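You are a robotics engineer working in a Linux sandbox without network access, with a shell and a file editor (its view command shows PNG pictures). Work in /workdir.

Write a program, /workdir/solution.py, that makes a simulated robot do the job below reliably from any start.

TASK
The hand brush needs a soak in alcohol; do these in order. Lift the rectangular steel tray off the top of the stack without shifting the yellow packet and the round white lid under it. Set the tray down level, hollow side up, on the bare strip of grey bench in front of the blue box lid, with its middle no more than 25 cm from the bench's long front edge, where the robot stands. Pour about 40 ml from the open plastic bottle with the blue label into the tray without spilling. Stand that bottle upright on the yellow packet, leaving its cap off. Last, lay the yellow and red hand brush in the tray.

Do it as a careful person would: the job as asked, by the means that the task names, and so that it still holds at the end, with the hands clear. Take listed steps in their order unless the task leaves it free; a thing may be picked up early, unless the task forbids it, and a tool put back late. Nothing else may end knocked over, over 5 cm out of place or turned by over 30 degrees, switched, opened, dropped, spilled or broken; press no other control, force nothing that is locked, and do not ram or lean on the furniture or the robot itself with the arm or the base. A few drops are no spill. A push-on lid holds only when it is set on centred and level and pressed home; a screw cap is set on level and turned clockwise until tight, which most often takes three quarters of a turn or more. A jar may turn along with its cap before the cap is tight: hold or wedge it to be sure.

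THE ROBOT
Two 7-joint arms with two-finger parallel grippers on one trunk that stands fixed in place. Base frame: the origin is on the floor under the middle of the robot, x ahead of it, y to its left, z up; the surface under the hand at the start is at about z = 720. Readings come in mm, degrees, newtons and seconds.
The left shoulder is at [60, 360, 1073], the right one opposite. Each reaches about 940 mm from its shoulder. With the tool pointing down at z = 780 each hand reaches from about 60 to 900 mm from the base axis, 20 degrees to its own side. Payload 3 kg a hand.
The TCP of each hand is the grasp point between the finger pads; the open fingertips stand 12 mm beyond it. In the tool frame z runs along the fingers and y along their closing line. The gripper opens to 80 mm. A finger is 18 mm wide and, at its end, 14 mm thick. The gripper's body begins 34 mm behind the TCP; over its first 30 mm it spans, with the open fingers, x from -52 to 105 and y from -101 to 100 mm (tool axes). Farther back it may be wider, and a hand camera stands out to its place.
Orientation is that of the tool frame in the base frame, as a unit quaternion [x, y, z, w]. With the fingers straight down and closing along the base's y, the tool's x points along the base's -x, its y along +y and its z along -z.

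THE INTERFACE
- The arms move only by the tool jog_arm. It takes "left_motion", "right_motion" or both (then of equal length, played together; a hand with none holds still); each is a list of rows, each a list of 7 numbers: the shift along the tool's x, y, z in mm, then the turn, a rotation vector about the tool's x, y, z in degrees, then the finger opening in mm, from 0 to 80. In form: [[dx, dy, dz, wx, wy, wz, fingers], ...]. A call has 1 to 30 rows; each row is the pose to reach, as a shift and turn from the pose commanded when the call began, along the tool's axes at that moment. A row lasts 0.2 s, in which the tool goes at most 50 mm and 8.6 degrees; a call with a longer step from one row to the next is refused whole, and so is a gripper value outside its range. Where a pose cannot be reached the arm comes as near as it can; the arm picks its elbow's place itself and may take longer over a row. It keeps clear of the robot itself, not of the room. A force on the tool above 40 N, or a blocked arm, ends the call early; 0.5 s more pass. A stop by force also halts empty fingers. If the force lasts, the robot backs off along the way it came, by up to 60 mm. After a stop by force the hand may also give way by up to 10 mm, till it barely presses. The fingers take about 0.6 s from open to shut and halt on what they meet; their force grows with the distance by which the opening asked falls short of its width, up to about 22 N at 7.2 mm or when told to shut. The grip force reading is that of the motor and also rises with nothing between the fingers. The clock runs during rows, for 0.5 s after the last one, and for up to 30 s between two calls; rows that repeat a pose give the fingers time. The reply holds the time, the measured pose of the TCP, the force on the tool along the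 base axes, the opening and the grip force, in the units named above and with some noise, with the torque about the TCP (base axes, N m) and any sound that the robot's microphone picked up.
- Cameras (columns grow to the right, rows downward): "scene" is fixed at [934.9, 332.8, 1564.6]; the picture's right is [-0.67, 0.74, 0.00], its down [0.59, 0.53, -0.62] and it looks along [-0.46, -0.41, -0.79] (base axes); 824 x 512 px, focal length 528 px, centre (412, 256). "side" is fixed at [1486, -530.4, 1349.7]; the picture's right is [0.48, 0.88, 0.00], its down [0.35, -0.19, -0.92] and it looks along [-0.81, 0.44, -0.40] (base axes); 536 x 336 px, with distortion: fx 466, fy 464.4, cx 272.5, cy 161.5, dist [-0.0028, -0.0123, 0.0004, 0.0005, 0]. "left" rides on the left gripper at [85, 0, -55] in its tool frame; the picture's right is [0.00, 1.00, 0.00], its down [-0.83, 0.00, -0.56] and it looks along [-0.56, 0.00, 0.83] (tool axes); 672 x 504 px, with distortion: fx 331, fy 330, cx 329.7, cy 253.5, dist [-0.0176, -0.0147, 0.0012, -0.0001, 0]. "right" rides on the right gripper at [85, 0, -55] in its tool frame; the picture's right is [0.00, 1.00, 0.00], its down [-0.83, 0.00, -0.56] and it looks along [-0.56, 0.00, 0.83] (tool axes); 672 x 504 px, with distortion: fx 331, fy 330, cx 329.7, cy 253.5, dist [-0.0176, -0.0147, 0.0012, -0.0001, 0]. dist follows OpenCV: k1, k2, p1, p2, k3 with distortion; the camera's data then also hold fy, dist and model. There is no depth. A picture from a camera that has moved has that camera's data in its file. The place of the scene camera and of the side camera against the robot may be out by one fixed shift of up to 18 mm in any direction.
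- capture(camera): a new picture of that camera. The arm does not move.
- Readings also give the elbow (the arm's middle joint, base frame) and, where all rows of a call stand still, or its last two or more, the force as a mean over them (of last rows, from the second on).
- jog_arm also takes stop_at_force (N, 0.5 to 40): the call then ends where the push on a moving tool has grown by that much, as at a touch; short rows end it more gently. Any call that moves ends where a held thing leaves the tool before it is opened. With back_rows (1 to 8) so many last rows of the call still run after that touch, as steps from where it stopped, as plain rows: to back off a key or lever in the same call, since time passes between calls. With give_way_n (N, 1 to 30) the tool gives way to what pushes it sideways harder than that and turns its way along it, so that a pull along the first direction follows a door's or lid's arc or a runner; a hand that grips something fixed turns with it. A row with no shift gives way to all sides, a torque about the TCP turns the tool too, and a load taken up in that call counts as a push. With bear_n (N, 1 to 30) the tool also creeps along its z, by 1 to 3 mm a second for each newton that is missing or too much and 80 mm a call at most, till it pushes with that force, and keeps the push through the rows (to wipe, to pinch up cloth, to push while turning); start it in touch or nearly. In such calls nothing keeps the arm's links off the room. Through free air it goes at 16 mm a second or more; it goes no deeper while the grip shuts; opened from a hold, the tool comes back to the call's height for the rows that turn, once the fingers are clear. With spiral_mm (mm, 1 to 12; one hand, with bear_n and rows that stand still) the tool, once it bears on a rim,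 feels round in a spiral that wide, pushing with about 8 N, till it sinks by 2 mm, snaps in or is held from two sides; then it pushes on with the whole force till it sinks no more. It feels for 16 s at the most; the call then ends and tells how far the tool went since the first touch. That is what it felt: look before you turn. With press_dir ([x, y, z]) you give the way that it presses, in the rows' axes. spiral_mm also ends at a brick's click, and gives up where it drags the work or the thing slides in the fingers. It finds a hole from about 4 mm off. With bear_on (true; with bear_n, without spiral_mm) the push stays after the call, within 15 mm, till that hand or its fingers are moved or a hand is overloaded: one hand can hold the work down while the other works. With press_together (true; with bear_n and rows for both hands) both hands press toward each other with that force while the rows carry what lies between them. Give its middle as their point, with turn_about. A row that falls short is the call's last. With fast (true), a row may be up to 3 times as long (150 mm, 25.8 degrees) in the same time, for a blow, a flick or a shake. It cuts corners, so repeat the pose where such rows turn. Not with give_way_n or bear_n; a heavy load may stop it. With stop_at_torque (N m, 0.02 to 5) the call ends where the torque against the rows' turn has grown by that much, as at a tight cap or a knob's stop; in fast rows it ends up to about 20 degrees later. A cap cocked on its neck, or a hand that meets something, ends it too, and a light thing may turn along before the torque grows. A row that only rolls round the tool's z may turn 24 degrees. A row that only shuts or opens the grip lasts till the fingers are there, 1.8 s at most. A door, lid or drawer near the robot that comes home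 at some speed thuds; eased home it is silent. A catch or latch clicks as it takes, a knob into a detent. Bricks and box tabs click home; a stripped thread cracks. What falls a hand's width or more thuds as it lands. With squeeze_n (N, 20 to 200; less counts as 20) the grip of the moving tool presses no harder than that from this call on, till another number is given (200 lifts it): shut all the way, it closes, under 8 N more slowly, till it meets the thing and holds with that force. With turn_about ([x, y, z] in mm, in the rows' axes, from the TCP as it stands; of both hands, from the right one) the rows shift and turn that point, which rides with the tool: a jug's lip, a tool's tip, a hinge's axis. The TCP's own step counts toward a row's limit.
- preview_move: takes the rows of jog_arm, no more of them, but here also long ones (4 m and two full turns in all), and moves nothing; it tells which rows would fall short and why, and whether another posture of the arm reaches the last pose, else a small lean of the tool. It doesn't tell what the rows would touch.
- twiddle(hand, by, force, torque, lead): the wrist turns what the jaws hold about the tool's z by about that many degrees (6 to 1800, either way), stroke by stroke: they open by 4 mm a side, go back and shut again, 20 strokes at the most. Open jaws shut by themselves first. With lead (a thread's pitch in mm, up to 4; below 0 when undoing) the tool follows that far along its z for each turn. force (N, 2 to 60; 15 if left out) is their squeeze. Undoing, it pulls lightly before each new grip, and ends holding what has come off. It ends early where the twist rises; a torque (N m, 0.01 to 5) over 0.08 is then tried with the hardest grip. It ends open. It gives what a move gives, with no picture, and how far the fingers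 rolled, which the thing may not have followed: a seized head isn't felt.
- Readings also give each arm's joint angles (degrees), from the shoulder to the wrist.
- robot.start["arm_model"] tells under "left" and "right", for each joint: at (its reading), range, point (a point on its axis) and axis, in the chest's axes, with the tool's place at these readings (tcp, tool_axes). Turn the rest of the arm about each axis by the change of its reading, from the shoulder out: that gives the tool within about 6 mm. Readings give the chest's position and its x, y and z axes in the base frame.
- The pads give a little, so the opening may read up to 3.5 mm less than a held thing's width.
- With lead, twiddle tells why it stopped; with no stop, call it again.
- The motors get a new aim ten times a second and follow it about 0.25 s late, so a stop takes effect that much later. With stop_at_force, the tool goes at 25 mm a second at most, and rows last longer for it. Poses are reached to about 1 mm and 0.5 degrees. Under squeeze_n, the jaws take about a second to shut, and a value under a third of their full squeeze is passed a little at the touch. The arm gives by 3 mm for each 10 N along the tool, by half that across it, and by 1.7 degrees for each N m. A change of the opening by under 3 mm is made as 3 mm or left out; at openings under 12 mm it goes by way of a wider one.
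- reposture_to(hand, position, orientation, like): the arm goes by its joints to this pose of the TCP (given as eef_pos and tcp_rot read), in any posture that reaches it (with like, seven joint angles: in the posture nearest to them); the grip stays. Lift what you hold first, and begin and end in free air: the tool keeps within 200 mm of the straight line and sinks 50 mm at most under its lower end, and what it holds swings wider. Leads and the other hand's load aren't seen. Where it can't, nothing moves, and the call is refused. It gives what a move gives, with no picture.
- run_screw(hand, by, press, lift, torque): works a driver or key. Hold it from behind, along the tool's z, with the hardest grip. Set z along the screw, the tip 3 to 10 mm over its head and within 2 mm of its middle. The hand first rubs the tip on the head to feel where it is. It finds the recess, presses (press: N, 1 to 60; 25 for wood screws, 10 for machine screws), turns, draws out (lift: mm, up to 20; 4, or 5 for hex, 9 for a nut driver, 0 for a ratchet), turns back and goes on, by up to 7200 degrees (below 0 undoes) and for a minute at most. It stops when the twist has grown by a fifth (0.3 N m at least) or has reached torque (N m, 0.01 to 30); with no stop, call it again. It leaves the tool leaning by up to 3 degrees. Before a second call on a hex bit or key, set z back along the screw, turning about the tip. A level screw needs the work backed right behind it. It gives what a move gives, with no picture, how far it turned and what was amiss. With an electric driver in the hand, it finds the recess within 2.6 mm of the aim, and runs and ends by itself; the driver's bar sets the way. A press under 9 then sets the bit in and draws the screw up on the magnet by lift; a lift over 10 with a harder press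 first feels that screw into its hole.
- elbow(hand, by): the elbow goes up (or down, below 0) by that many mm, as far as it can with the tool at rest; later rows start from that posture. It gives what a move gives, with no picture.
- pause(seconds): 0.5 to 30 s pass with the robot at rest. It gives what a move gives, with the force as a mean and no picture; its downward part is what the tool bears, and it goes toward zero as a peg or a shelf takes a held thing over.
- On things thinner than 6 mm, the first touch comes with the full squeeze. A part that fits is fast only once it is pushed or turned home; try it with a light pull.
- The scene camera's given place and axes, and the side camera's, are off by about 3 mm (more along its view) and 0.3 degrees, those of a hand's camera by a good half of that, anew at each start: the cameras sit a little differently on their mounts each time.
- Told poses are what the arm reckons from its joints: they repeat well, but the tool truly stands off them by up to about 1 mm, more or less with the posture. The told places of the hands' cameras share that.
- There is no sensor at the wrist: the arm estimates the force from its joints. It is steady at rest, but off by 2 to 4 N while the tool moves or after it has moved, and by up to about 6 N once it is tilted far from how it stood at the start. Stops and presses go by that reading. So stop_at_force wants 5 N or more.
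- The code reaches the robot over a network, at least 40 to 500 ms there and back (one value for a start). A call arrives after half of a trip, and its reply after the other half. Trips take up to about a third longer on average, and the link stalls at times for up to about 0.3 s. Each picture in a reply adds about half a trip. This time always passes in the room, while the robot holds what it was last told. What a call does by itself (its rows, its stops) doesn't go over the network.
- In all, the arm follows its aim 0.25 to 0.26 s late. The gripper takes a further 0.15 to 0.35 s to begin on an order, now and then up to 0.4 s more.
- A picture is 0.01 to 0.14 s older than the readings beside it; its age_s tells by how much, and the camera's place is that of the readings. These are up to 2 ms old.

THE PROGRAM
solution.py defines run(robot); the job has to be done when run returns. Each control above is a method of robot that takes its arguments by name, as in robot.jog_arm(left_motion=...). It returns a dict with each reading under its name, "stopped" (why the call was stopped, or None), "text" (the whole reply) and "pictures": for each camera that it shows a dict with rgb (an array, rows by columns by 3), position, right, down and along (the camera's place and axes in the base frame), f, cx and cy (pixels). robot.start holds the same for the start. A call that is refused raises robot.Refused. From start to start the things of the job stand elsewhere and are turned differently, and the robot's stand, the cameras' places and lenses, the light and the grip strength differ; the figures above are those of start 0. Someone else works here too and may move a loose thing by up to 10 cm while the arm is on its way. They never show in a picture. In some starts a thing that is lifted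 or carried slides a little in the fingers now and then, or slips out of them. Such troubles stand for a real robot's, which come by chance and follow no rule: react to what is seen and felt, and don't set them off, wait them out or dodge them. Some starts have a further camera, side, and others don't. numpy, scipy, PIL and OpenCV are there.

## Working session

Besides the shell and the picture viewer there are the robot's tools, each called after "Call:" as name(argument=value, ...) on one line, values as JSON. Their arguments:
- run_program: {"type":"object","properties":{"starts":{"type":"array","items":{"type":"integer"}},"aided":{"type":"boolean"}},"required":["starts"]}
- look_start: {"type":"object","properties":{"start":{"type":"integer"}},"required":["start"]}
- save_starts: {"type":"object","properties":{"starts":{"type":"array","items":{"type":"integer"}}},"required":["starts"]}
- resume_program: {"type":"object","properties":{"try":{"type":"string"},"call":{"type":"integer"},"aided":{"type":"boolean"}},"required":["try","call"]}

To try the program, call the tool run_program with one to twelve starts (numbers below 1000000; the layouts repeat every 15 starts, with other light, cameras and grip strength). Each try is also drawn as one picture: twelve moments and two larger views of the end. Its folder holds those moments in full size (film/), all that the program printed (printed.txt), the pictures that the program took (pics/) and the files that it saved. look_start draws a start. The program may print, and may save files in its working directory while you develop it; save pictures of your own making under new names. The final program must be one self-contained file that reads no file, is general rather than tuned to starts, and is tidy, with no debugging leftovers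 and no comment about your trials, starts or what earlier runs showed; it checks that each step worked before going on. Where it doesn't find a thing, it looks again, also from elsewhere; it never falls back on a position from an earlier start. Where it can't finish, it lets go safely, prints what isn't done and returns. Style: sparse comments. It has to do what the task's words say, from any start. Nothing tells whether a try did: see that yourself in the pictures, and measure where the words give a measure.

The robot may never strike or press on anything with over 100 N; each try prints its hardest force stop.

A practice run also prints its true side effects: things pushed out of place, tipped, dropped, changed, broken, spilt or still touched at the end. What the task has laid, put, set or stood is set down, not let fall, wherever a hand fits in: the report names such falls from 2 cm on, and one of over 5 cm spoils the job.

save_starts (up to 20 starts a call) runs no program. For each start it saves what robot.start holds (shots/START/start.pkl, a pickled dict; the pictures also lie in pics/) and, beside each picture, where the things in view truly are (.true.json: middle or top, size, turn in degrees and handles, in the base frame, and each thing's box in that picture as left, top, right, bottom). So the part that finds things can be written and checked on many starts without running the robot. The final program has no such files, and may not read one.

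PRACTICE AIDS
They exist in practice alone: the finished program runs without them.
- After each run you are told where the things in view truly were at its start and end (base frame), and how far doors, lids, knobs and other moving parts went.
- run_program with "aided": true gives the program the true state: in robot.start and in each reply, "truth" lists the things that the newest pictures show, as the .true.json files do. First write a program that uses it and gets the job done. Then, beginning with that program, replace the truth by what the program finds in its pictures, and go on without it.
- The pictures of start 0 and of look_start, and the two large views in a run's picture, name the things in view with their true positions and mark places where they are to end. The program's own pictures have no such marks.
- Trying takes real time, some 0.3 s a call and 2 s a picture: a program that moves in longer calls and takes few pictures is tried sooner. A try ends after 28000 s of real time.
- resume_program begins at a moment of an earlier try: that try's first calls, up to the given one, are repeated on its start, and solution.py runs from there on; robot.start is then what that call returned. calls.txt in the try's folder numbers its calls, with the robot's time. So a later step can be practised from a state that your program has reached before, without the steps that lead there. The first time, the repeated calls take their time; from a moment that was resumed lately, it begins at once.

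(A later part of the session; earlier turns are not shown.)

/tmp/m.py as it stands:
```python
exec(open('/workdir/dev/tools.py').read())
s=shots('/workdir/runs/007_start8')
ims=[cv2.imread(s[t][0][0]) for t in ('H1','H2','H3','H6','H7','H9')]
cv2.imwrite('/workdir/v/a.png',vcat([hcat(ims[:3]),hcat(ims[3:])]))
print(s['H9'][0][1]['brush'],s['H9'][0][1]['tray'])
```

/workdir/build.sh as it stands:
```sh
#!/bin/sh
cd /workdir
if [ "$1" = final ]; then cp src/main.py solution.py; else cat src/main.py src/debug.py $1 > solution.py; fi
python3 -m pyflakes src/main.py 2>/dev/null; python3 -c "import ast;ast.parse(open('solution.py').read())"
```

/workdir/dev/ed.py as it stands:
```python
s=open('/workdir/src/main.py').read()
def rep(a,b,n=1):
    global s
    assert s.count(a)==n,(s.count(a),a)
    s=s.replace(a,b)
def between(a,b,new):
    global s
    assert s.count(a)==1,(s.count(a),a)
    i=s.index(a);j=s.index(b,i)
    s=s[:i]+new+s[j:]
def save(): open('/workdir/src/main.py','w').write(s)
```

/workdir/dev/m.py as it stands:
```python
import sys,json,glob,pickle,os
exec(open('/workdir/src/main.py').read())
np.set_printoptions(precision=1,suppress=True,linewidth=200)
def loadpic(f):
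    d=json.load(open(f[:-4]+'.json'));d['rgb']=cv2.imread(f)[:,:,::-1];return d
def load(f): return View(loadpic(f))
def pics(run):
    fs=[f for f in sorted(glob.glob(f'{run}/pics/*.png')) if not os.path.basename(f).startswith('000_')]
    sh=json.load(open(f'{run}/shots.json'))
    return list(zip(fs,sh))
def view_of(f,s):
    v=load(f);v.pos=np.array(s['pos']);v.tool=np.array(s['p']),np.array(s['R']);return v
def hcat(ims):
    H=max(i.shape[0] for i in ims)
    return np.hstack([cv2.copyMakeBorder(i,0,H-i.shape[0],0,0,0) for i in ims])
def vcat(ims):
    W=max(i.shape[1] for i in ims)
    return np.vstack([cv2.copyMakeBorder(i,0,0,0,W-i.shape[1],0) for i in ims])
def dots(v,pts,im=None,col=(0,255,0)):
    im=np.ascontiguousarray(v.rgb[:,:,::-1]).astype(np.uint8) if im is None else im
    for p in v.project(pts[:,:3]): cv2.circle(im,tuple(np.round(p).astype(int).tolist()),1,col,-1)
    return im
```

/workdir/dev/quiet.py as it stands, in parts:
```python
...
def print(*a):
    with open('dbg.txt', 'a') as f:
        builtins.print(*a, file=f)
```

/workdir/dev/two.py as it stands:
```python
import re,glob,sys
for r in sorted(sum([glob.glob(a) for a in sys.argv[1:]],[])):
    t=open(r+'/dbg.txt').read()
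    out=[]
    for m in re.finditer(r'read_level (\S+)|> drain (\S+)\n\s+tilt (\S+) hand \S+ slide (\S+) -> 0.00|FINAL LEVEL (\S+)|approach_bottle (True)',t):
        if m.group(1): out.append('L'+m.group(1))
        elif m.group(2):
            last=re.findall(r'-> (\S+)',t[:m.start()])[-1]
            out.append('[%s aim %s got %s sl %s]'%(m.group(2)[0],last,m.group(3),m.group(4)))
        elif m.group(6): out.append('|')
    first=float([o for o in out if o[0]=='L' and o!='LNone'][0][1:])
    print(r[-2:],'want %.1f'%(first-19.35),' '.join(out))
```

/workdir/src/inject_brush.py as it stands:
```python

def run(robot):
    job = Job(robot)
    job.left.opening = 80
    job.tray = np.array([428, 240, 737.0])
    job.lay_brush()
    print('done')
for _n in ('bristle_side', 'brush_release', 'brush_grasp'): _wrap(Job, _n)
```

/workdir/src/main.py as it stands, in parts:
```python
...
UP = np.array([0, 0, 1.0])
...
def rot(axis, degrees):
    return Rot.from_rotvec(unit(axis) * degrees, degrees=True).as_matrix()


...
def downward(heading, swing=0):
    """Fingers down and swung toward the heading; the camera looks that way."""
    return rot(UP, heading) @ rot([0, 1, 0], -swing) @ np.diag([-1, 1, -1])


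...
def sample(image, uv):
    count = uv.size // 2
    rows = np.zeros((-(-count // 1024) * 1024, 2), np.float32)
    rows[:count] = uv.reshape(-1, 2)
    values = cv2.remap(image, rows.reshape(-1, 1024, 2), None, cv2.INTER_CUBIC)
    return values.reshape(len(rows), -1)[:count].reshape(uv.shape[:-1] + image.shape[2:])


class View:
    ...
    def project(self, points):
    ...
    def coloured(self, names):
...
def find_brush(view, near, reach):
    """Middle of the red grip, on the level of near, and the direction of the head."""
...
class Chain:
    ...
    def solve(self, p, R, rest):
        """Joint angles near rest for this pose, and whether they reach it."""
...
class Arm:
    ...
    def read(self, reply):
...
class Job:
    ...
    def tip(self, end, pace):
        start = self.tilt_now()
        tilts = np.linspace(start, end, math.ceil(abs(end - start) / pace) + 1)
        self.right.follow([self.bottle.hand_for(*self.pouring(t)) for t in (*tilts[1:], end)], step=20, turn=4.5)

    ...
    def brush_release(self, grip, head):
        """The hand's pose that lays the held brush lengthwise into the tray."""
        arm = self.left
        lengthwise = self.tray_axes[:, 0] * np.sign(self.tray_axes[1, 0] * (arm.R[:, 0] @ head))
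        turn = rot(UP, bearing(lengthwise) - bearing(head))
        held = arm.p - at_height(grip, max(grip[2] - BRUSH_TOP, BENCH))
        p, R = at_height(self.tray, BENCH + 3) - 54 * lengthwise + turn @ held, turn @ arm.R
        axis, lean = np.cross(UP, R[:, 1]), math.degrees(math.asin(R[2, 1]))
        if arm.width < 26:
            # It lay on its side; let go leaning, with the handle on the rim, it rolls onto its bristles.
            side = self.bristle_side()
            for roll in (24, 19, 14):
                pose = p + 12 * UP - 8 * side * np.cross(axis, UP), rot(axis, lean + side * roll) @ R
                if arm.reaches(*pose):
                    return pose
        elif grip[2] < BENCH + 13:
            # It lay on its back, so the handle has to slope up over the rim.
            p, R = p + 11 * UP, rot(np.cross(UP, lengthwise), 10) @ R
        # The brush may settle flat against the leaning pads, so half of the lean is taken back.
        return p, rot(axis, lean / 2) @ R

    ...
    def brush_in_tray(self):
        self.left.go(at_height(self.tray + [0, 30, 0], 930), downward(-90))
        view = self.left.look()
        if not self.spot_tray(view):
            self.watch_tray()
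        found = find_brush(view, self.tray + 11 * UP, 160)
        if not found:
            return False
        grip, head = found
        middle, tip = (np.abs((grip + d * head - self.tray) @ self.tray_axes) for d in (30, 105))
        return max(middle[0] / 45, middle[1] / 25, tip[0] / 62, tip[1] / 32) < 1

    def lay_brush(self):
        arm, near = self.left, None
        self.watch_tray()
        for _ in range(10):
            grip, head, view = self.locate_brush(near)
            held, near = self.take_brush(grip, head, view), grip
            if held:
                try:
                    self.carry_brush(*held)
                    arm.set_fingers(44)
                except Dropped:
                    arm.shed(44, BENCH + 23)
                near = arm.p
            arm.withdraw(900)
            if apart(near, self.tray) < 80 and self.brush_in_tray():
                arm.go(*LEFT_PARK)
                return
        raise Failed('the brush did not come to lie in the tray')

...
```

```bash
cd /workdir; grep -v '    fits\|pic ' runs/040_start20143/dbg.txt | sed 's/ q=\[.*\] w/ w/' | cut -c1-170 | tail -22; for r in 029_start69 030_start5 030_start9; do echo == $r; grep -A9 'take_brush (' runs/$r/dbg.txt | grep -E 'take_brush|lower|brush_rel' | sed 's/ q=\[.*\] w/ w/' | tail -2| cut -c1-150; done; ls runs/040_start20143/film
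```

```text
  > find_brush ([847.25, 103.71, 742.0], [-0.08, -1.0, -0.0])
  > brush_grasp ([844.33, 72.03, 741.0], R[83.8, 6.8, 167.9])
180 l take_brush [836, 79, 786] w=41.6 
  > find_brush ([847.43, 102.16, 742.0], [-0.12, -0.99, -0.0])
  > brush_grasp ([843.21, 70.63, 741.0], R[81.5, 6.8, 167.9])
183 l take_brush [843, 70, 740] w=41.6 
184 l set_fingers [842, 70, 740] w=22.8 
  > take_brush ([847.43, 102.16, 742.0], [-0.12, -0.99, -0.0])
  > bristle_side -1.00
  > brush_release ([412.31, 235.36, 755.16], R[87.7, 6.3, 160.9])
186 l carry_brush [842, 70, 760] w=22.8 
188 l carry_brush [832, 79, 819] w=22.8 
193 l carry_brush [412, 234, 768] w=22.8 
196 l lower [413, 234, 755] w=22.5 stopped in row 12 (left hand): the force on the tool changed by as much as was asked; the 
198 l set_fingers [413, 234, 755] w=43.7 
200 l withdraw [399, 239, 793] w=43.7 
201 l withdraw [425, 240, 901] w=43.7 
203 l go [406, 244, 930] w=79.6 
  > find_tray ([405.75, 214.05, 734.77], R[-90.0, -0.3, 1.2])
  > find_brush ([422.8, 262.86, 745.77], [0.01, -1.0, -0.0])
  > brush_in_tray True
206 l go [479, 490, 1020] w=79.6 
== 029_start69
  > take_brush ([878.67, 153.85, 742.0], [-0.04, -1.0, -0.0])
167 l lower [462, 288, 761] w=22.4 stopped in row 10 (left hand): the force on the tool changed by as much as was asked; the 
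== 030_start5
  > take_brush ([818.56, 86.71, 742.0], [0.38, -0.92, 0.0])
201 l lower [412, 237, 756] w=22.6 stopped in row 12 (left hand): the force on the tool changed by as much as was asked; the 
== 030_start9
  > take_brush ([631.01, 231.76, 742.0], [0.64, -0.77, 0.0])
284 l lower [460, 286, 757] w=22.4 stopped in row 13 (left hand): the force on the tool changed by as much as was asked; the 
00_0s.png
01_16s.png
02_34s.png
03_45s.png
04_65s.png
05_80s.png
06_100s.png
07_117s.png
08_141s.png
09_158s.png
10_193s.png
11_206s.png
```

```bash
cd /workdir; cat > /tmp/k.py <<'E'
exec(open('/workdir/dev/m.py').read())
st=pickle.load(open('/workdir/shots/13/start.pkl','rb'))
ch=Chain(st,'left');rest=np.array([15, 10, 10, 140, 0, 40, 0.]);print(ch.low,ch.high)
for t in ([405,165],[405,215],[405,265],[455,265]):
    for heading in(-90,90):
        out=[]
        for swing in(14,7,0,-7,-14,-25):
            o=[]
            for sg in(1,-1):
                best=None
                for roll in(40,36,32,28,24,19,14,0):
                    R=rot([0,1,0],-sg*roll)@downward(heading,swing*(1 if heading<0 else -1))
                    p=np.array([t[0]+8*sg,t[1]+21,756.])
                    q,ok=ch.solve(p,R,rest)
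                    if ok: best=roll;break
                o.append(best)
            out.append('%d:%s'%(swing,o))
        print(t,heading,' '.join(out))
R=rot([0,1,0],-24)@downward(-90,6);print(R[:,2],ch.solve(np.array([412,235,755.]),R,rest))
E
python3 /tmp/k.py
```

```text
[-164.  -99. -164.    6. -164.  -33. -209.] [164.  99. 164. 174. 164. 179. 119.]
[405, 165] -90 14:[40, 40] 7:[40, 40] 0:[40, 40] -7:[40, 40] -14:[40, 40] -25:[40, 40]
[405, 165] 90 14:[32, 40] 7:[19, 40] 0:[19, 40] -7:[24, 40] -14:[28, 40] -25:[36, 40]
[405, 215] -90 14:[14, 40] 7:[40, 40] 0:[40, 40] -7:[40, 40] -14:[40, 40] -25:[40, 40]
[405, 215] 90 14:[32, 40] 7:[14, 40] 0:[19, 40] -7:[19, 40] -14:[24, 40] -25:[36, 40]
[405, 265] -90 14:[14, 40] 7:[36, 40] 0:[40, 40] -7:[40, 40] -14:[40, 40] -25:[40, 40]
[405, 265] 90 14:[36, 40] 7:[32, 40] 0:[14, 40] -7:[19, 40] -14:[19, 40] -25:[28, 40]
[455, 265] -90 14:[19, 40] 7:[40, 40] 0:[40, 40] -7:[40, 40] -14:[40, 40] -25:[40, 40]
[455, 265] 90 14:[40, 40] 7:[19, 40] 0:[19, 40] -7:[19, 40] -14:[24, 40] -25:[32, 40]
[ 0.4 -0.1 -0.9] (array([ 36. ,  32.4, -14.9, 164.9,  -5.3, -33. , -61.4]), np.False_)
```

```bash
cd /workdir; cat > /tmp/w.py <<'E'
exec(open('/workdir/dev/m.py').read())
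out=[]
for r in sorted(glob.glob('runs/01[5-9]*')+glob.glob('runs/0[2-4]*')):
    fs=sorted(glob.glob(r+'/pics/*_left.png'))
    if not fs: continue
    v=load(fs[-1])
    if abs(v.pos[2]-985)>8: continue
    near=np.array([v.pos[0],v.pos[1]-115,748.])
    f=find_brush(v,near,160)
    if not f: continue
    grip,head=f
    w=sample(v.coloured(['red']),v.project(grip+np.arange(-20,21.)[:,None]*np.cross(UP,head))).sum()
    out.append((round(float(w),1),r[5:]))
out.sort();print(len(out),out[:9],out[-4:],np.median([o[0] for o in out]))
E
python3 /tmp/w.py
```

```text
157 [(13.3, '039_start20143'), (13.4, '040_start20143'), (14.1, '024_start49'), (14.2, '017_start40'), (21.3, '015_start32'), (21.4, '027_start51'), (21.4, '029_start74'), (21.4, '032_start87'), (21.4, '035_start98')] [(22.8, '035_start95'), (22.8, '037_start115'), (22.9, '028_start60'), (23.0, '028_start54')] 22.1
```

```bash
cd /workdir; cat > /tmp/e.py <<'E'
exec(open('/workdir/dev/ed.py').read())
rep('for roll in (24, 19, 14):','for roll in (31, 27, 23, 19):')
rep('''        return max(middle[0] / 45, middle[1] / 25, tip[0] / 62, tip[1] / 32) < 1
''','''        across = grip + np.arange(-20, 21)[:, None] * np.cross(UP, head)
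        on_its_side = sample(view.coloured(['red']), view.project(across)).sum() < 18
        return not on_its_side and max(middle[0] / 45, middle[1] / 25, tip[0] / 62, tip[1] / 32) < 1
''')
rep("did not come to lie in the tray","did not come to lie flat in the tray")
save()
E
python3 /tmp/e.py; ./build.sh src/inject_brush.py; tail -1 runs/024_start49/calls.txt runs/017_start40/calls.txt 2>/dev/null || tail -qn1 runs/024_start49/calls.txt runs/017_start40/calls.txt
```

```text
179 233.2 s jog_arm
159 250.7 s jog_arm
```

Call:
resume_program(try="039_start20143", call=114)

```text
start 20143: the program ran to its end; ended at 209 s after 24 calls; force stops 0; side effects: none; picture: runs/041_start20143/film.png
truly, at the start (base frame, mm): steel dish for used swabs middle [380.0, 0.0, 771.0], turned -90.0 degrees; bench front top [378.0, 170.0, 720.0], turned -90.0 degrees; alcohol refill bottle middle [346.0, -385.0, 795.0], turned -36.0 degrees; yellow taped packet middle [380.0, 0.0, 747.0], turned -90.0 degrees; yellow hand brush middle [820.0, 62.0, 732.0], turned -73.0 degrees; blue screw cap middle [500.0, -250.0, 728.0], turned -90.0 degrees; black right sandal middle [716.0, 259.0, 760.0], turned 136.0 degrees; pale blue toothbrush middle [715.0, 91.0, 727.0], turned 95.0 degrees; steel pump dish middle [930.0, 242.0, 815.0], slid to -0.0 (shut 0.0, open 6.0); steel pump collar middle [930.0, 242.0, 768.0], turned -81.0 degrees; white pail lid middle [380.0, 0.0, 726.0], turned -90.0 degrees; cotton swab middle [868.0, 389.0, 747.0], turned -74.0 degrees; cotton swab middle [867.0, 384.0, 741.0], turned -66.0 degrees; cotton swab middle [865.0, 395.0, 743.0], turned -99.0 degrees; cotton swab middle [870.0, 394.0, 743.0], turned -99.0 degrees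; cotton swab middle [871.0, 386.0, 741.0], turned -66.0 degrees
truly, at the end (base frame, mm): steel dish for used swabs middle [405.0, 214.0, 729.0], turned -90.0 degrees; bench front top [378.0, 170.0, 720.0], turned -90.0 degrees; alcohol refill bottle middle [378.0, -3.0, 837.0], turned -21.0 degrees; yellow taped packet middle [380.0, 0.0, 747.0], turned -90.0 degrees; yellow hand brush middle [408.0, 241.0, 738.0], turned -93.0 degrees; blue screw cap middle [500.0, -250.0, 728.0], turned -90.0 degrees; cream brush cup middle [610.0, -570.0, 768.0], turned -90.0 degrees; black right sandal middle [716.0, 259.0, 760.0], turned 136.0 degrees
truly, parts that move: steel pump dish slides from 0 (shut) to 6 (open) mm: -0 at the start, -0 to -0 on the way, -0 at the end
done
```

Call:
resume_program(try="039_start20143", call=132)

```text
start 20143: the program ran to its end; ended at 233 s after 23 calls; force stops 0; side effects: none; picture: runs/042_start20143/film.png
truly, at the start (base frame, mm): steel dish for used swabs middle [380.0, 0.0, 771.0], turned -90.0 degrees; bench front top [378.0, 170.0, 720.0], turned -90.0 degrees; alcohol refill bottle middle [346.0, -385.0, 795.0], turned -36.0 degrees; yellow taped packet middle [380.0, 0.0, 747.0], turned -90.0 degrees; yellow hand brush middle [820.0, 62.0, 732.0], turned -73.0 degrees; blue screw cap middle [500.0, -250.0, 728.0], turned -90.0 degrees; black right sandal middle [716.0, 259.0, 760.0], turned 136.0 degrees; pale blue toothbrush middle [715.0, 91.0, 727.0], turned 95.0 degrees; steel pump dish middle [930.0, 242.0, 815.0], slid to -0.0 (shut 0.0, open 6.0); steel pump collar middle [930.0, 242.0, 768.0], turned -81.0 degrees; white pail lid middle [380.0, 0.0, 726.0], turned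 -90.0 degrees; cotton swab middle [868.0, 389.0, 747.0], turned -74.0 degrees; cotton swab middle [867.0, 384.0, 741.0], turned -66.0 degrees; cotton swab middle [865.0, 395.0, 743.0], turned -99.0 degrees; cotton swab middle [870.0, 394.0, 743.0], turned -99.0 degrees; cotton swab middle [871.0, 386.0, 741.0], turned -66.0 degrees
truly, at the end (base frame, mm): steel dish for used swabs middle [405.0, 214.0, 729.0], turned -90.0 degrees; bench front top [378.0, 170.0, 720.0], turned -90.0 degrees; alcohol refill bottle middle [378.0, -3.0, 837.0], turned -21.0 degrees; yellow taped packet middle [380.0, 0.0, 747.0], turned -90.0 degrees; yellow hand brush middle [400.0, 247.0, 738.0], turned -90.0 degrees; blue screw cap middle [500.0, -250.0, 728.0], turned -90.0 degrees; cream brush cup middle [610.0, -570.0, 768.0], turned -90.0 degrees; black right sandal middle [706.0, 258.0, 760.0], turned 130.0 degrees
truly, parts that move: steel pump dish slides from 0 (shut) to 6 (open) mm: -0 at the start, -0 to -0 on the way, -0 at the end
done
```

```bash
cd /workdir; for r in 041 042; do grep -v '    fits\|pic \|find_' runs/${r}_start20143/dbg.txt | cut -c1-140 | tail -19; echo; done; ls runs/042_start20143/film
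```

```text
178 l take_brush [820, 90, 858] q=[6, 58, 20, 68, -18, 44, -68] w=79.8 
  > brush_grasp ([844.06, 71.89, 741.0], R[83.8, 6.8, 167.9])
180 l take_brush [835, 78, 785] q=[9, 71, 19, 53, -18, 45, -71] w=41.6 
  > brush_grasp ([843.11, 70.4, 741.0], R[81.4, 6.8, 167.9])
182 l take_brush [843, 70, 741] q=[13, 84, 19, 35, -17, 49, -76] w=41.6 
184 l set_fingers [843, 71, 741] q=[13, 84, 19, 35, -17, 49, -76] w=22.8 
  > take_brush ([847.39, 101.93, 742.0], [-0.12, -0.99, -0.0])
  > bristle_side -1.00
  > brush_release ([412.33, 235.44, 755.6], R[86.2, 6.1, 148.8])
186 l carry_brush [843, 71, 761] q=[12, 79, 19, 41, -17, 48, -75] w=22.8 
187 l carry_brush [832, 80, 819] q=[8, 66, 20, 59, -17, 45, -73] w=22.8 
194 l carry_brush [412, 235, 769] q=[-68, 51, 62, 157, -145, 42, 26] w=22.5 
198 l lower [412, 235, 754] q=[-66, 54, 59, 156, -148, 43, 26] w=22.5 stopped in row 13 (left hand): the force on the tool changed by as muc
199 l set_fingers [412, 235, 754] q=[-66, 54, 59, 156, -148, 43, 26] w=43.7 
201 l withdraw [391, 240, 788] q=[-74, 47, 67, 162, -144, 41, 27] w=43.7 
204 l withdraw [417, 240, 901] q=[-104, 25, 106, 162, -117, 17, 18] w=43.7 
206 l go [405, 243, 929] q=[-105, 32, 118, 159, -41, 45, -42] w=79.6 
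  > brush_in_tray True
209 l go [480, 491, 1020] q=[-123, 44, 111, 140, -45, 67, -73] w=79.6 

  > brush_grasp ([727.83, 140.18, 741.0], R[84.3, 6.8, 167.9])
207 l take_brush [704, 157, 858] q=[-4, 36, 22, 108, -17, 26, -68] w=80.0 
  > brush_grasp ([727.66, 134.38, 741.0], R[84.4, 6.8, 167.9])
208 l take_brush [720, 140, 785] q=[0, 47, 18, 101, -20, 22, -66] w=42.1 
  > brush_grasp ([728.27, 129.01, 741.0], R[84.6, 6.8, 167.9])
211 l take_brush [726, 133, 756] q=[4, 51, 15, 97, -21, 21, -64] w=42.1 stopped in row 8 (left hand): the force on the tool changed by as mu
213 l set_fingers [725, 133, 757] q=[3, 51, 16, 98, -21, 20, -64] w=27.8 
  > take_brush ([730.75, 160.72, 742.0], [-0.07, -1.0, -0.0])
  > brush_release ([401.98, 240.49, 759.77], R[89.3, 6.7, 173.8])
214 l carry_brush [725, 133, 776] q=[2, 49, 16, 99, -20, 22, -64] w=27.8 
216 l carry_brush [713, 141, 834] q=[-1, 40, 20, 105, -18, 25, -66] w=27.8 
220 l carry_brush [402, 241, 773] q=[2, 18, 9, 164, -17, -9, -62] w=27.8 
224 l lower [402, 241, 757] q=[6, 22, 6, 162, -16, -12, -63] w=27.8 stopped in row 13 (left hand): the force on the tool changed by as much 
225 l set_fingers [402, 241, 757] q=[6, 22, 6, 162, -16, -12, -63] w=43.7 
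227 l withdraw [398, 245, 796] q=[-9, 12, 19, 166, -21, -5, -60] w=43.7 
229 l withdraw [423, 246, 900] q=[-109, 21, 116, 163, -34, 23, -52] w=43.7 
230 l go [406, 244, 930] q=[-112, 27, 125, 160, -34, 42, -47] w=79.8 
  > brush_in_tray True
233 l go [482, 490, 1021] q=[-126, 38, 114, 140, -39, 64, -77] w=79.8 

00_162s.png
01_172s.png
02_172s.png
03_182s.png
04_192s.png
05_192s.png
06_203s.png
07_203s.png
08_214s.png
09_227s.png
10_227s.png
11_233s.png
```

```bash
cd /workdir; grep -v '    fits\|pic ' runs/042_start20143/dbg.txt | sed 's/ q=\[.*\] w/ w/' | cut -c1-140 | head -24; tail -30 runs/042_start20143/calls.txt | head -12 | tr '\n' ';'
```

```text
192 l __init__ [696, 135, 968] w=80.0 
192 r __init__ [420, -380, 1000] w=79.6 
196 l go [442, 389, 944] w=80.0 
  > find_tray ([405.77, 214.23, 735.72], R[-90.2, 0.2, 0.1])
  > watch_tray 34.03
201 l travel [560, 180, 1060] w=80.0 
  > find_brush ([730.24, 170.39, 742.0], [-0.08, -1.0, -0.0])
203 l travel [695, 155, 925] w=80.0 
  > find_brush ([730.52, 171.88, 742.0], [-0.07, -1.0, -0.0])
  > brush_grasp ([727.83, 140.18, 741.0], R[84.3, 6.8, 167.9])
207 l take_brush [704, 157, 858] w=80.0 
  > find_brush ([730.28, 166.08, 742.0], [-0.07, -1.0, -0.0])
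  > brush_grasp ([727.66, 134.38, 741.0], R[84.4, 6.8, 167.9])
208 l take_brush [720, 140, 785] w=42.1 
  > find_brush ([730.75, 160.72, 742.0], [-0.07, -1.0, -0.0])
  > brush_grasp ([728.27, 129.01, 741.0], R[84.6, 6.8, 167.9])
211 l take_brush [726, 133, 756] w=42.1 stopped in row 8 (left hand): the force on the tool changed by as much as was asked; the c
213 l set_fingers [725, 133, 757] w=27.8 
  > take_brush ([730.75, 160.72, 742.0], [-0.07, -1.0, -0.0])
  > brush_release ([401.98, 240.49, 759.77], R[89.3, 6.7, 173.8])
214 l carry_brush [725, 133, 776] w=27.8 
216 l carry_brush [713, 141, 834] w=27.8 
220 l carry_brush [402, 241, 773] w=27.8 
224 l lower [402, 241, 757] w=27.8 stopped in row 13 (left hand): the force on the tool changed by as much as was asked; the 
126 181.8 s jog_arm;127 185.9 s jog_arm;128 187.7 s jog_arm;129 189.2 s jog_arm;130 190.7 s jog_arm;131 192.0 s jog_arm;132 192.2 s capture;133 195.9 s jog_arm;134 196.1 s capture;135 200.6 s reposture_to;136 200.8 s capture;137 202.9 s reposture_to;
```

View /workdir/runs/042_start20143/film.png

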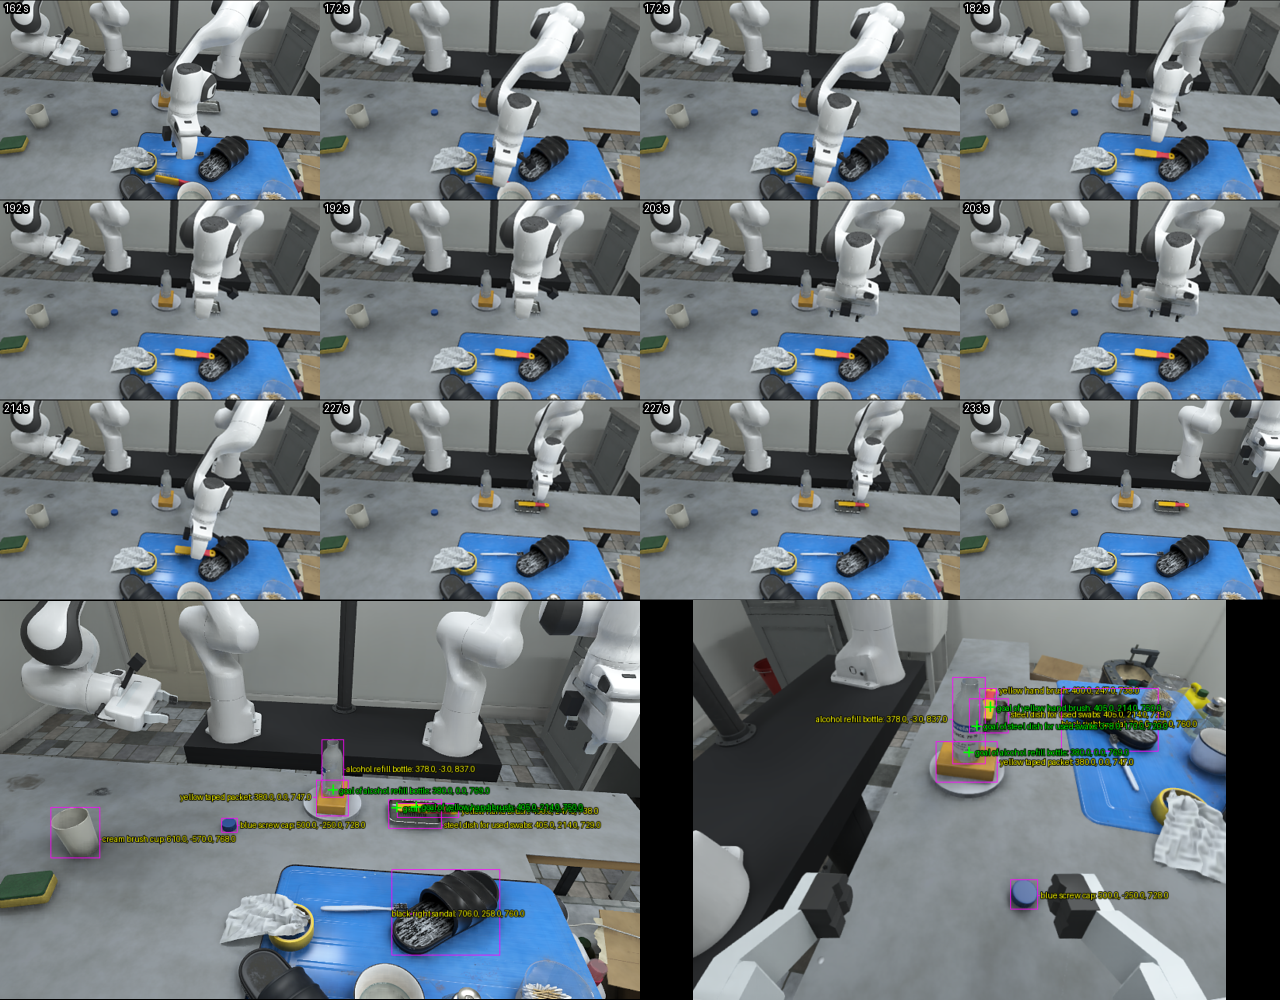

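Call:
resume_program(try="024_start49", call=179)

```text
start 49: the program ran to its end; ended at 273 s after 26 calls; force stops 0; side effects: none; picture: runs/043_start49/film.png
truly, at the start (base frame, mm): steel dish for used swabs middle [380.0, 50.0, 771.0], turned -90.0 degrees; bench front top [378.0, 220.0, 720.0], turned -90.0 degrees; alcohol refill bottle middle [420.0, -232.0, 795.0], turned 78.0 degrees; yellow taped packet middle [380.0, 50.0, 747.0], turned -90.0 degrees; yellow hand brush middle [820.0, 112.0, 732.0], turned -73.0 degrees; black right sandal middle [716.0, 309.0, 760.0], turned 136.0 degrees; pale blue toothbrush middle [715.0, 141.0, 727.0], turned 95.0 degrees; blue screw cap middle [500.0, -200.0, 728.0], turned -90.0 degrees; steel pump dish middle [930.0, 292.0, 815.0], slid to -0.0 (shut 0.0, open 6.0); cotton swab middle [868.0, 439.0, 747.0], turned -74.0 degrees; cotton swab middle [865.0, 445.0, 743.0], turned -99.0 degrees; cotton swab middle [867.0, 434.0, 741.0], turned -66.0 degrees; cotton swab middle [870.0, 444.0, 743.0], turned -99.0 degrees; cotton swab middle [871.0, 436.0, 741.0], turned -66.0 degrees; steel pump collar middle [930.0, 292.0, 768.0], turned -81.0 degrees; cotton swab middle [871.0, 430.0, 735.0], turned -51.0 degrees
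truly, at the end (base frame, mm): steel dish for used swabs middle [397.0, 265.0, 729.0], turned -90.0 degrees; bench front top [378.0, 220.0, 720.0], turned -90.0 degrees; alcohol refill bottle middle [380.0, 43.0, 837.0], turned 154.0 degrees; yellow taped packet middle [380.0, 46.0, 747.0], turned -90.0 degrees; yellow hand brush middle [400.0, 291.0, 738.0], turned -87.0 degrees; blue screw cap middle [500.0, -200.0, 728.0], turned -90.0 degrees; cream brush cup middle [610.0, -520.0, 768.0], turned -90.0 degrees; black right sandal middle [716.0, 310.0, 760.0], turned 136.0 degrees
truly, parts that move: steel pump dish slides from 0 (shut) to 6 (open) mm: -0 at the start, -0 to -0 on the way, -0 at the end
done
```

Call:
resume_program(try="040_start20143", call=138)

```text
start 20143: the program ran to its end; ended at 243 s after 26 calls; force stops 0; side effects: none; picture: runs/044_start20143/film.png
truly, at the start (base frame, mm): steel dish for used swabs middle [380.0, 0.0, 771.0], turned -90.0 degrees; bench front top [378.0, 170.0, 720.0], turned -90.0 degrees; alcohol refill bottle middle [346.0, -385.0, 795.0], turned -36.0 degrees; yellow taped packet middle [380.0, 0.0, 747.0], turned -90.0 degrees; yellow hand brush middle [820.0, 62.0, 732.0], turned -73.0 degrees; blue screw cap middle [500.0, -250.0, 728.0], turned -90.0 degrees; black right sandal middle [716.0, 259.0, 760.0], turned 136.0 degrees; pale blue toothbrush middle [715.0, 91.0, 727.0], turned 95.0 degrees; steel pump dish middle [930.0, 242.0, 815.0], slid to -0.0 (shut 0.0, open 6.0); steel pump collar middle [930.0, 242.0, 768.0], turned -81.0 degrees; white pail lid middle [380.0, 0.0, 726.0], turned -90.0 degrees; cotton swab middle [868.0, 389.0, 747.0], turned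 -74.0 degrees; cotton swab middle [867.0, 384.0, 741.0], turned -66.0 degrees; cotton swab middle [865.0, 395.0, 743.0], turned -99.0 degrees; cotton swab middle [870.0, 394.0, 743.0], turned -99.0 degrees; cotton swab middle [871.0, 386.0, 741.0], turned -66.0 degrees
truly, at the end (base frame, mm): steel dish for used swabs middle [405.0, 214.0, 729.0], turned -90.0 degrees; bench front top [378.0, 170.0, 720.0], turned -90.0 degrees; alcohol refill bottle middle [378.0, -3.0, 837.0], turned -21.0 degrees; yellow taped packet middle [380.0, 0.0, 747.0], turned -90.0 degrees; yellow hand brush middle [406.0, 238.0, 738.0], turned -91.0 degrees; blue screw cap middle [500.0, -250.0, 728.0], turned -90.0 degrees; cream brush cup middle [610.0, -570.0, 768.0], turned -90.0 degrees; black right sandal middle [716.0, 259.0, 760.0], turned 136.0 degrees
truly, parts that move: steel pump dish slides from 0 (shut) to 6 (open) mm: -0 at the start, -0 to -0 on the way, -0 at the end
done
```

```bash
cd /workdir; for r in 043_start49 044_start20143; do grep -E 'bristle_side|brush_release|lower|take_brush .*stopped|set_fingers' runs/$r/dbg.txt | sed 's/ q=\[.*\] w/ w/' | cut -c1-100; done; for r in 029_start69 030_start5 030_start9 017_start23 024_start53; do echo -n "$r: "; awk '$4=="reposture_to"{n=$1} END{print n-1}' runs/$r/calls.txt; done
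```

```text
252 l set_fingers [421, 284, 751] w=22.9 
  > bristle_side -1.00
  > brush_release ([412.29, 287.4, 753.65], R[90.1, 0.0, 149.0])
264 l lower [413, 288, 749] w=22.6 stopped in row 16 (left hand): the force on the tool changed by a
266 l set_fingers [412, 288, 753] w=42.5 
226 l set_fingers [425, 231, 752] w=29.7 
  > brush_release ([406.15, 233.76, 744.39], R[90.2, 0.0, 180.0])
233 l lower [406, 234, 752] w=29.7 stopped in row 7 (left hand): the force on the tool changed by as
234 l lower [406, 234, 752] w=29.7 stopped in row 3 (left hand): the force on the tool changed by as
236 l set_fingers [406, 234, 752] w=43.7 
029_start69: 107
030_start5: 124
030_start9: 204
017_start23: 167
024_start53: 147
```

Call:
resume_program(try="029_start69", call=107)

```text
start 69: the program ran to its end; ended at 184 s after 24 calls; force stops 0; side effects: none; picture: runs/045_start69/film.png
truly, at the start (base frame, mm): steel dish for used swabs middle [430.0, 50.0, 771.0], turned -90.0 degrees; bench front top [428.0, 220.0, 720.0], turned -90.0 degrees; alcohol refill bottle middle [387.0, -306.0, 795.0], turned 5.0 degrees; yellow taped packet middle [430.0, 50.0, 747.0], turned -90.0 degrees; yellow hand brush middle [870.0, 112.0, 732.0], turned -73.0 degrees; blue screw cap middle [550.0, -200.0, 728.0], turned -90.0 degrees; black right sandal middle [766.0, 309.0, 760.0], turned 136.0 degrees; pale blue toothbrush middle [765.0, 141.0, 727.0], turned 95.0 degrees; white pail lid middle [430.0, 50.0, 726.0], turned -90.0 degrees
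truly, at the end (base frame, mm): steel dish for used swabs middle [455.0, 265.0, 729.0], turned -90.0 degrees; bench front top [428.0, 220.0, 720.0], turned -90.0 degrees; alcohol refill bottle middle [430.0, 47.0, 837.0], turned 15.0 degrees; yellow taped packet middle [430.0, 50.0, 747.0], turned -90.0 degrees; yellow hand brush middle [460.0, 295.0, 738.0], turned -91.0 degrees; blue screw cap middle [550.0, -200.0, 728.0], turned -90.0 degrees; cream brush cup middle [660.0, -520.0, 768.0], turned -90.0 degrees; black right sandal middle [766.0, 309.0, 760.0], turned 136.0 degrees
truly, parts that move: steel pump dish slides from 0 (shut) to 6 (open) mm: -0 at the start, -0 to -0 on the way, -0 at the end
done
```

Call:
resume_program(try="030_start5", call=124)

```text
start 5: the program ran to its end; ended at 223 s after 24 calls; force stops 1, the hardest at 40 N; side effects: none; picture: runs/046_start5/film.png
truly, at the start (base frame, mm): steel dish for used swabs middle [380.0, 0.0, 771.0], turned -90.0 degrees; bench front top [378.0, 170.0, 720.0], turned -90.0 degrees; alcohol refill bottle middle [402.0, -351.0, 795.0], turned 105.0 degrees; yellow taped packet middle [380.0, 0.0, 747.0], turned -90.0 degrees; yellow hand brush middle [820.0, 62.0, 732.0], turned -73.0 degrees; blue screw cap middle [500.0, -250.0, 728.0], turned -90.0 degrees; black right sandal middle [716.0, 260.0, 760.0], turned 136.0 degrees; pale blue toothbrush middle [715.0, 91.0, 727.0], turned 95.0 degrees; white wipe middle [775.0, -91.0, 750.0], its own corners [[770.0, -13.0, 747.0], [708.0, -155.0, 721.0], [822.0, -179.0, 720.0], [794.0, -19.0, 744.0]], 58% lying open; cream brush cup middle [610.0, -570.0, 768.0], turned -90.0 degrees; white pail lid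 middle [380.0, 0.0, 726.0], turned -90.0 degrees; yellow tape roll middle [780.0, -48.0, 735.0], turned -50.0 degrees; steel pump dish middle [930.0, 242.0, 815.0], slid to -0.0 (shut 0.0, open 6.0); steel pump collar middle [930.0, 242.0, 768.0], turned -81.0 degrees; sponge middle [750.0, -610.0, 736.0]
truly, at the end (base frame, mm): steel dish for used swabs middle [404.0, 215.0, 729.0], turned -90.0 degrees; bench front top [378.0, 170.0, 720.0], turned -90.0 degrees; alcohol refill bottle middle [382.0, -5.0, 837.0], turned 144.0 degrees; yellow taped packet middle [380.0, 0.0, 747.0], turned -90.0 degrees; yellow hand brush middle [408.0, 243.0, 738.0], turned -90.0 degrees; blue screw cap middle [500.0, -250.0, 728.0], turned -90.0 degrees; cream brush cup middle [610.0, -570.0, 768.0], turned -90.0 degrees; black right sandal middle [716.0, 260.0, 760.0], turned 136.0 degrees
truly, parts that move: steel pump dish slides from 0 (shut) to 6 (open) mm: -0 at the start, -0 to -0 on the way, -0 at the end
done
```

Call:
resume_program(try="030_start9", call=204)

```text
start 9: the program ran to its end; ended at 298 s after 24 calls; force stops 0; side effects: none; picture: runs/047_start9/film.png
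truly, at the start (base frame, mm): steel dish for used swabs middle [430.0, 50.0, 771.0], turned -90.0 degrees; bench front top [428.0, 220.0, 720.0], turned -90.0 degrees; alcohol refill bottle middle [387.0, -306.0, 795.0], turned 5.0 degrees; yellow taped packet middle [430.0, 50.0, 747.0], turned -90.0 degrees; yellow hand brush middle [870.0, 112.0, 732.0], turned -73.0 degrees; blue screw cap middle [550.0, -200.0, 728.0], turned -90.0 degrees; black right sandal middle [766.0, 309.0, 760.0], turned 136.0 degrees; pale blue toothbrush middle [765.0, 141.0, 727.0], turned 95.0 degrees; white pail lid middle [430.0, 50.0, 726.0], turned -90.0 degrees
truly, at the end (base frame, mm): steel dish for used swabs middle [454.0, 265.0, 729.0], turned -90.0 degrees; bench front top [428.0, 220.0, 720.0], turned -90.0 degrees; alcohol refill bottle middle [429.0, 49.0, 837.0], turned 38.0 degrees; yellow taped packet middle [430.0, 50.0, 747.0], turned -90.0 degrees; yellow hand brush middle [459.0, 290.0, 738.0], turned -87.0 degrees; blue screw cap middle [550.0, -200.0, 728.0], turned -90.0 degrees; cream brush cup middle [660.0, -520.0, 768.0], turned -90.0 degrees; black right sandal middle [766.0, 309.0, 760.0], turned 136.0 degrees
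truly, parts that move: steel pump dish slides from 0 (shut) to 6 (open) mm: -0 at the start, -0 to -0 on the way, -0 at the end
done
```

```bash
cd /workdir; for r in runs/04[5-7]*; do echo $r; grep -E 'bristle_side|brush_release|lower|take_brush .*stopped|left the|in_tray' $r/dbg.txt | cut -c1-110; done
```

```text
runs/045_start69
  > bristle_side -1.00
  > brush_release ([460.56, 287.54, 760.71], R[85.6, 13.3, 160.5])
175 l lower [461, 288, 763] q=[-18, 30, 17, 159, -16, -27, -81] w=22.3 stopped in row 10 (left hand): the forc
  > brush_in_tray True
runs/046_start5
  > bristle_side -1.00
  > brush_release ([410.66, 237.68, 756.49], R[86.1, 6.2, 148.8])
214 l lower [412, 238, 754] q=[-66, 52, 58, 156, -148, 42, 28] w=22.3 stopped in row 14 (left hand): the force
  > brush_in_tray True
runs/047_start9
  > bristle_side -1.00
  > brush_release ([462.28, 287.07, 755.41], R[88.1, 6.7, 160.9])
289 l lower [463, 288, 757] q=[22, 30, -20, 157, -32, -30, -54] w=22.6 stopped in row 11 (left hand): the forc
  > brush_in_tray True
```

```bash
cd /workdir; grep -n 'stopped' runs/046_start5/dbg.txt | cut -c1-200; echo --- original; grep -n 'stopped' runs/030_start5/dbg.txt | grep -v 'as much' | cut -c1-220; echo --- ; grep -v '    fits\|pic \|find_' runs/046_start5/dbg.txt | cut -c1-130 | tail -12; grep -n -B3 -A3 -m1 'over\|above\|blocked' runs/030_start5/dbg.txt | cut -c1-170
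```

```text
33:214 l lower [412, 238, 754] q=[-66, 52, 58, 156, -148, 42, 28] w=22.3 stopped in row 14 (left hand): the force on the tool changed by as much as was asked; the 
--- original
20:23 r set_fingers [402, -349, 865] q=[-6, -9, 8, 166, 4, 22, -46] w=27.6 stopped in row 1 (right hand): the force on the tool passed its limit at 40 N (the reading
206:172 l carry_brush [820, 58, 763] q=[15, 71, 12, 56, -19, 41, -43] w=0.0 stopped in row 4 (left hand): the held thing left the tool; the commanded pose is now the 
---
  > bristle_side -1.00
  > brush_release ([410.66, 237.68, 756.49], R[86.1, 6.2, 148.8])
201 l carry_brush [828, 59, 760] q=[17, 74, 9, 50, -16, 44, -39] w=22.3 
202 l carry_brush [814, 60, 819] q=[16, 62, 10, 64, -17, 42, -38] w=22.3 
210 l carry_brush [412, 238, 771] q=[-68, 49, 62, 157, -145, 40, 27] w=22.3 
214 l lower [412, 238, 754] q=[-66, 52, 58, 156, -148, 42, 28] w=22.3 stopped in row 14 (left hand): the force on the tool changed
215 l set_fingers [412, 238, 754] q=[-66, 52, 58, 156, -148, 42, 28] w=44.4 
217 l withdraw [391, 243, 788] q=[-73, 45, 66, 162, -144, 39, 28] w=44.4 
218 l withdraw [416, 243, 900] q=[-104, 25, 105, 162, -117, 16, 17] w=44.4 
220 l go [402, 245, 931] q=[-106, 33, 119, 159, -41, 46, -42] w=79.9 
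  > brush_in_tray True
223 l go [479, 490, 1021] q=[-123, 44, 111, 140, -44, 68, -74] w=79.9 
```

```bash
cd /workdir; cp src/main.py src/main_v9.py; ./build.sh
```

```text
(no output)
```

Call:
run_program(starts=[20135,20137])

```text
start 20135: the program ran to its end; ended at 154 s after 106 calls; force stops 0; side effects: none; picture: runs/048_start20135/film.png
truly, at the start (base frame, mm): steel dish for used swabs middle [380.0, 0.0, 771.0], turned -90.0 degrees; bench front top [378.0, 170.0, 720.0], turned -90.0 degrees; alcohol refill bottle middle [402.0, -351.0, 795.0], turned 105.0 degrees; yellow taped packet middle [380.0, 0.0, 747.0], turned -90.0 degrees; yellow hand brush middle [820.0, 62.0, 732.0], turned -73.0 degrees; blue screw cap middle [500.0, -250.0, 728.0], turned -90.0 degrees; black right sandal middle [716.0, 259.0, 760.0], turned 136.0 degrees; white wipe middle [775.0, -91.0, 750.0], its own corners [[769.0, -13.0, 747.0], [708.0, -155.0, 721.0], [822.0, -179.0, 720.0], [794.0, -19.0, 744.0]], 58% lying open; cream brush cup middle [610.0, -570.0, 768.0], turned -90.0 degrees; pale blue toothbrush middle [715.0, 91.0, 727.0], turned 95.0 degrees; steel pump dish middle [930.0, 242.0, 815.0], slid to -0.0 (shut 0.0, open 6.0); cotton swab middle [868.0, 389.0, 747.0], turned -74.0 degrees; steel pump collar middle [930.0, 242.0, 768.0], turned -81.0 degrees; cotton swab middle [865.0, 395.0, 743.0], turned -99.0 degrees; cotton swab middle [867.0, 384.0, 741.0], turned -66.0 degrees; cotton swab middle [870.0, 394.0, 743.0], turned -99.0 degrees
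truly, at the end (base frame, mm): steel dish for used swabs middle [403.0, 211.0, 729.0], turned -90.0 degrees; bench front top [378.0, 170.0, 720.0], turned -90.0 degrees; alcohol refill bottle middle [378.0, -6.0, 837.0], turned 126.0 degrees; yellow taped packet middle [380.0, 0.0, 747.0], turned -90.0 degrees; yellow hand brush middle [403.0, 233.0, 738.0], turned -91.0 degrees; blue screw cap middle [500.0, -250.0, 728.0], turned -90.0 degrees; cream brush cup middle [610.0, -570.0, 768.0], turned -90.0 degrees; black right sandal middle [716.0, 259.0, 760.0], turned 136.0 degrees
truly, parts that move: steel pump dish slides from 0 (shut) to 6 (open) mm: -0 at the start, -0 to -0 on the way, -0 at the end
Poured about 40 ml.
All steps are done.

start 20137: the program ran to its end; ended at 139 s after 107 calls; force stops 0; side effects: none; picture: runs/048_start20137/film.png
truly, at the start (base frame, mm): steel dish for used swabs middle [380.0, 0.0, 771.0], turned -90.0 degrees; bench front top [378.0, 170.0, 720.0], turned -90.0 degrees; alcohol refill bottle middle [504.0, -39.0, 795.0], turned -101.0 degrees; yellow taped packet middle [380.0, 0.0, 747.0], turned -90.0 degrees; yellow hand brush middle [820.0, 62.0, 732.0], turned -73.0 degrees; blue screw cap middle [500.0, -250.0, 728.0], turned -90.0 degrees; black right sandal middle [716.0, 260.0, 760.0], turned 136.0 degrees; white wipe middle [775.0, -91.0, 750.0], its own corners [[770.0, -13.0, 747.0], [708.0, -155.0, 721.0], [822.0, -179.0, 720.0], [794.0, -19.0, 744.0]], 58% lying open; steel pump dish middle [930.0, 242.0, 815.0], slid to -0.0 (shut 0.0, open 6.0); pale blue toothbrush middle [715.0, 91.0, 727.0], turned 95.0 degrees; white pail lid middle [380.0, 0.0, 726.0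], turned -90.0 degrees; cotton swab middle [868.0, 389.0, 747.0], turned -74.0 degrees; cotton swab middle [865.0, 396.0, 743.0], turned -99.0 degrees; cotton swab middle [867.0, 384.0, 741.0], turned -66.0 degrees; cotton swab middle [870.0, 394.0, 743.0], turned -98.0 degrees; steel pump collar middle [930.0, 242.0, 768.0], turned -81.0 degrees
truly, at the end (base frame, mm): steel dish for used swabs middle [405.0, 215.0, 729.0], turned -90.0 degrees; bench front top [378.0, 170.0, 720.0], turned -90.0 degrees; alcohol refill bottle middle [378.0, -2.0, 837.0], turned -57.0 degrees; yellow taped packet middle [380.0, 0.0, 747.0], turned -90.0 degrees; yellow hand brush middle [405.0, 238.0, 738.0], turned -90.0 degrees; blue screw cap middle [500.0, -250.0, 728.0], turned -90.0 degrees; cream brush cup middle [610.0, -570.0, 768.0], turned -90.0 degrees; black right sandal middle [716.0, 260.0, 760.0], turned 136.0 degrees
truly, parts that move: steel pump dish slides from 0 (shut) to 6 (open) mm: -0 at the start, -0 to -0 on the way, -0 at the end
Poured about 40 ml.
All steps are done.
```

```bash
cd /workdir; python3 dev/two.py 'runs/048*'; for s in 20135 20137; do echo == $s; sed -n '/approach_bottle True/,$p' runs/048_start$s/dbg.txt | grep -E 'snap check|tilt |drain|read_level' | sed 's/ *snap check (\[/c[/; s/hand \S* //; s/  */ /g' | tr '\n' ';' | cut -c1-2600; echo; done
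```

```text
35 want 56.1 | L75.50 [T aim 83.59 got 83.57 sl -3.22] L56.25 L56.75
37 want 44.9 | L64.25 [T aim 86.33 got 86.35 sl 0.29] L44.75 L44.75
== 20135
c[0.31, 2.41, 0.27, 0.02, 0.87], 0.53);c[0.3, 2.41, 0.32, -0.03, 0.84], 0.55);c[-0.41, 2.15, 4.19, -3.18, 0.61], 0.56);c[-0.43, 2.14, 4.24, -3.24, 0.55], 0.54);c[-0.41, 2.14, 4.23, -3.23, 0.59], 0.54); > read_level 75.50; tilt 0.29 slide -3.22 -> 47.59;c[-0.42, 2.13, 4.23, -3.21, 0.59], 0.53); tilt 47.39 slide -3.22 -> 63.59;c[-0.5, 2.18, 4.31, -3.2, 0.64], 0.45); tilt 63.44 slide -3.22 -> 75.59;c[-0.42, 2.14, 4.24, -3.28, 0.58], 0.47); tilt 75.63 slide -3.22 -> 80.59;c[-0.42, 2.18, 4.01, -2.91, 0.68], 0.46); tilt 80.60 slide -3.22 -> 83.59;c[-0.42, 2.18, 3.95, -2.85, 0.66], 0.44);c[-0.47, 2.21, 3.92, -2.89, 0.72], 0.45); > drain True; tilt 83.57 slide -3.22 -> 0.00;c[-0.47, 2.15, 4.2, -3.13, 0.58], 0.54);c[-0.46, 2.17, 4.18, -3.16, 0.59], 0.54);c[-0.46, 2.13, 4.18, -3.18, 0.58], 0.55); > read_level 56.25;c[-0.4, 2.16, 4.14, -3.15, 0.64], 0.59);c[-0.41, 2.16, 4.15, -3.21, 0.6], 0.57); > read_level 56.75;

== 20137
c[0.08, -1.07, -0.38, 0.26, -0.49], 0.52);c[0.08, -1.06, -0.44, 0.24, -0.54], 0.54);c[0.06, -1.08, -0.38, 0.28, -0.53], 0.58);c[0.06, -1.06, -0.38, 0.3, -0.47], 0.57);c[0.08, -1.07, -0.42, 0.3, -0.47], 0.58); > read_level 64.25; tilt 0.01 slide 0.29 -> 50.33;c[0.05, -1.06, -0.34, 0.2, -0.5], 0.54); tilt 50.23 slide 0.29 -> 66.33;c[0.04, -1.01, -0.38, 0.31, -0.44], 0.48); tilt 66.59 slide 0.29 -> 78.33;c[0.0, -1.05, -0.36, 0.28, -0.45], 0.47); tilt 78.34 slide 0.29 -> 83.33;c[0.04, -1.04, -0.38, 0.21, -0.46], 0.43); tilt 83.21 slide 0.29 -> 86.33;c[0.01, -1.03, -0.37, 0.23, -0.52], 0.41);c[-0.0, -1.03, -0.42, 0.33, -0.48], 0.42); > drain True; tilt 86.35 slide 0.29 -> 0.00;c[0.07, -0.97, -0.52, 0.38, -0.43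], 0.56);c[0.03, -1.0, -0.47, 0.34, -0.42], 0.58);c[0.03, -1.01, -0.48, 0.38, -0.42], 0.58); > read_level 44.75;c[0.02, -0.98, -0.46, 0.33, -0.37], 0.55);c[0.05, -0.98, -0.51, 0.33, -0.38], 0.55); > read_level 44.75;
```

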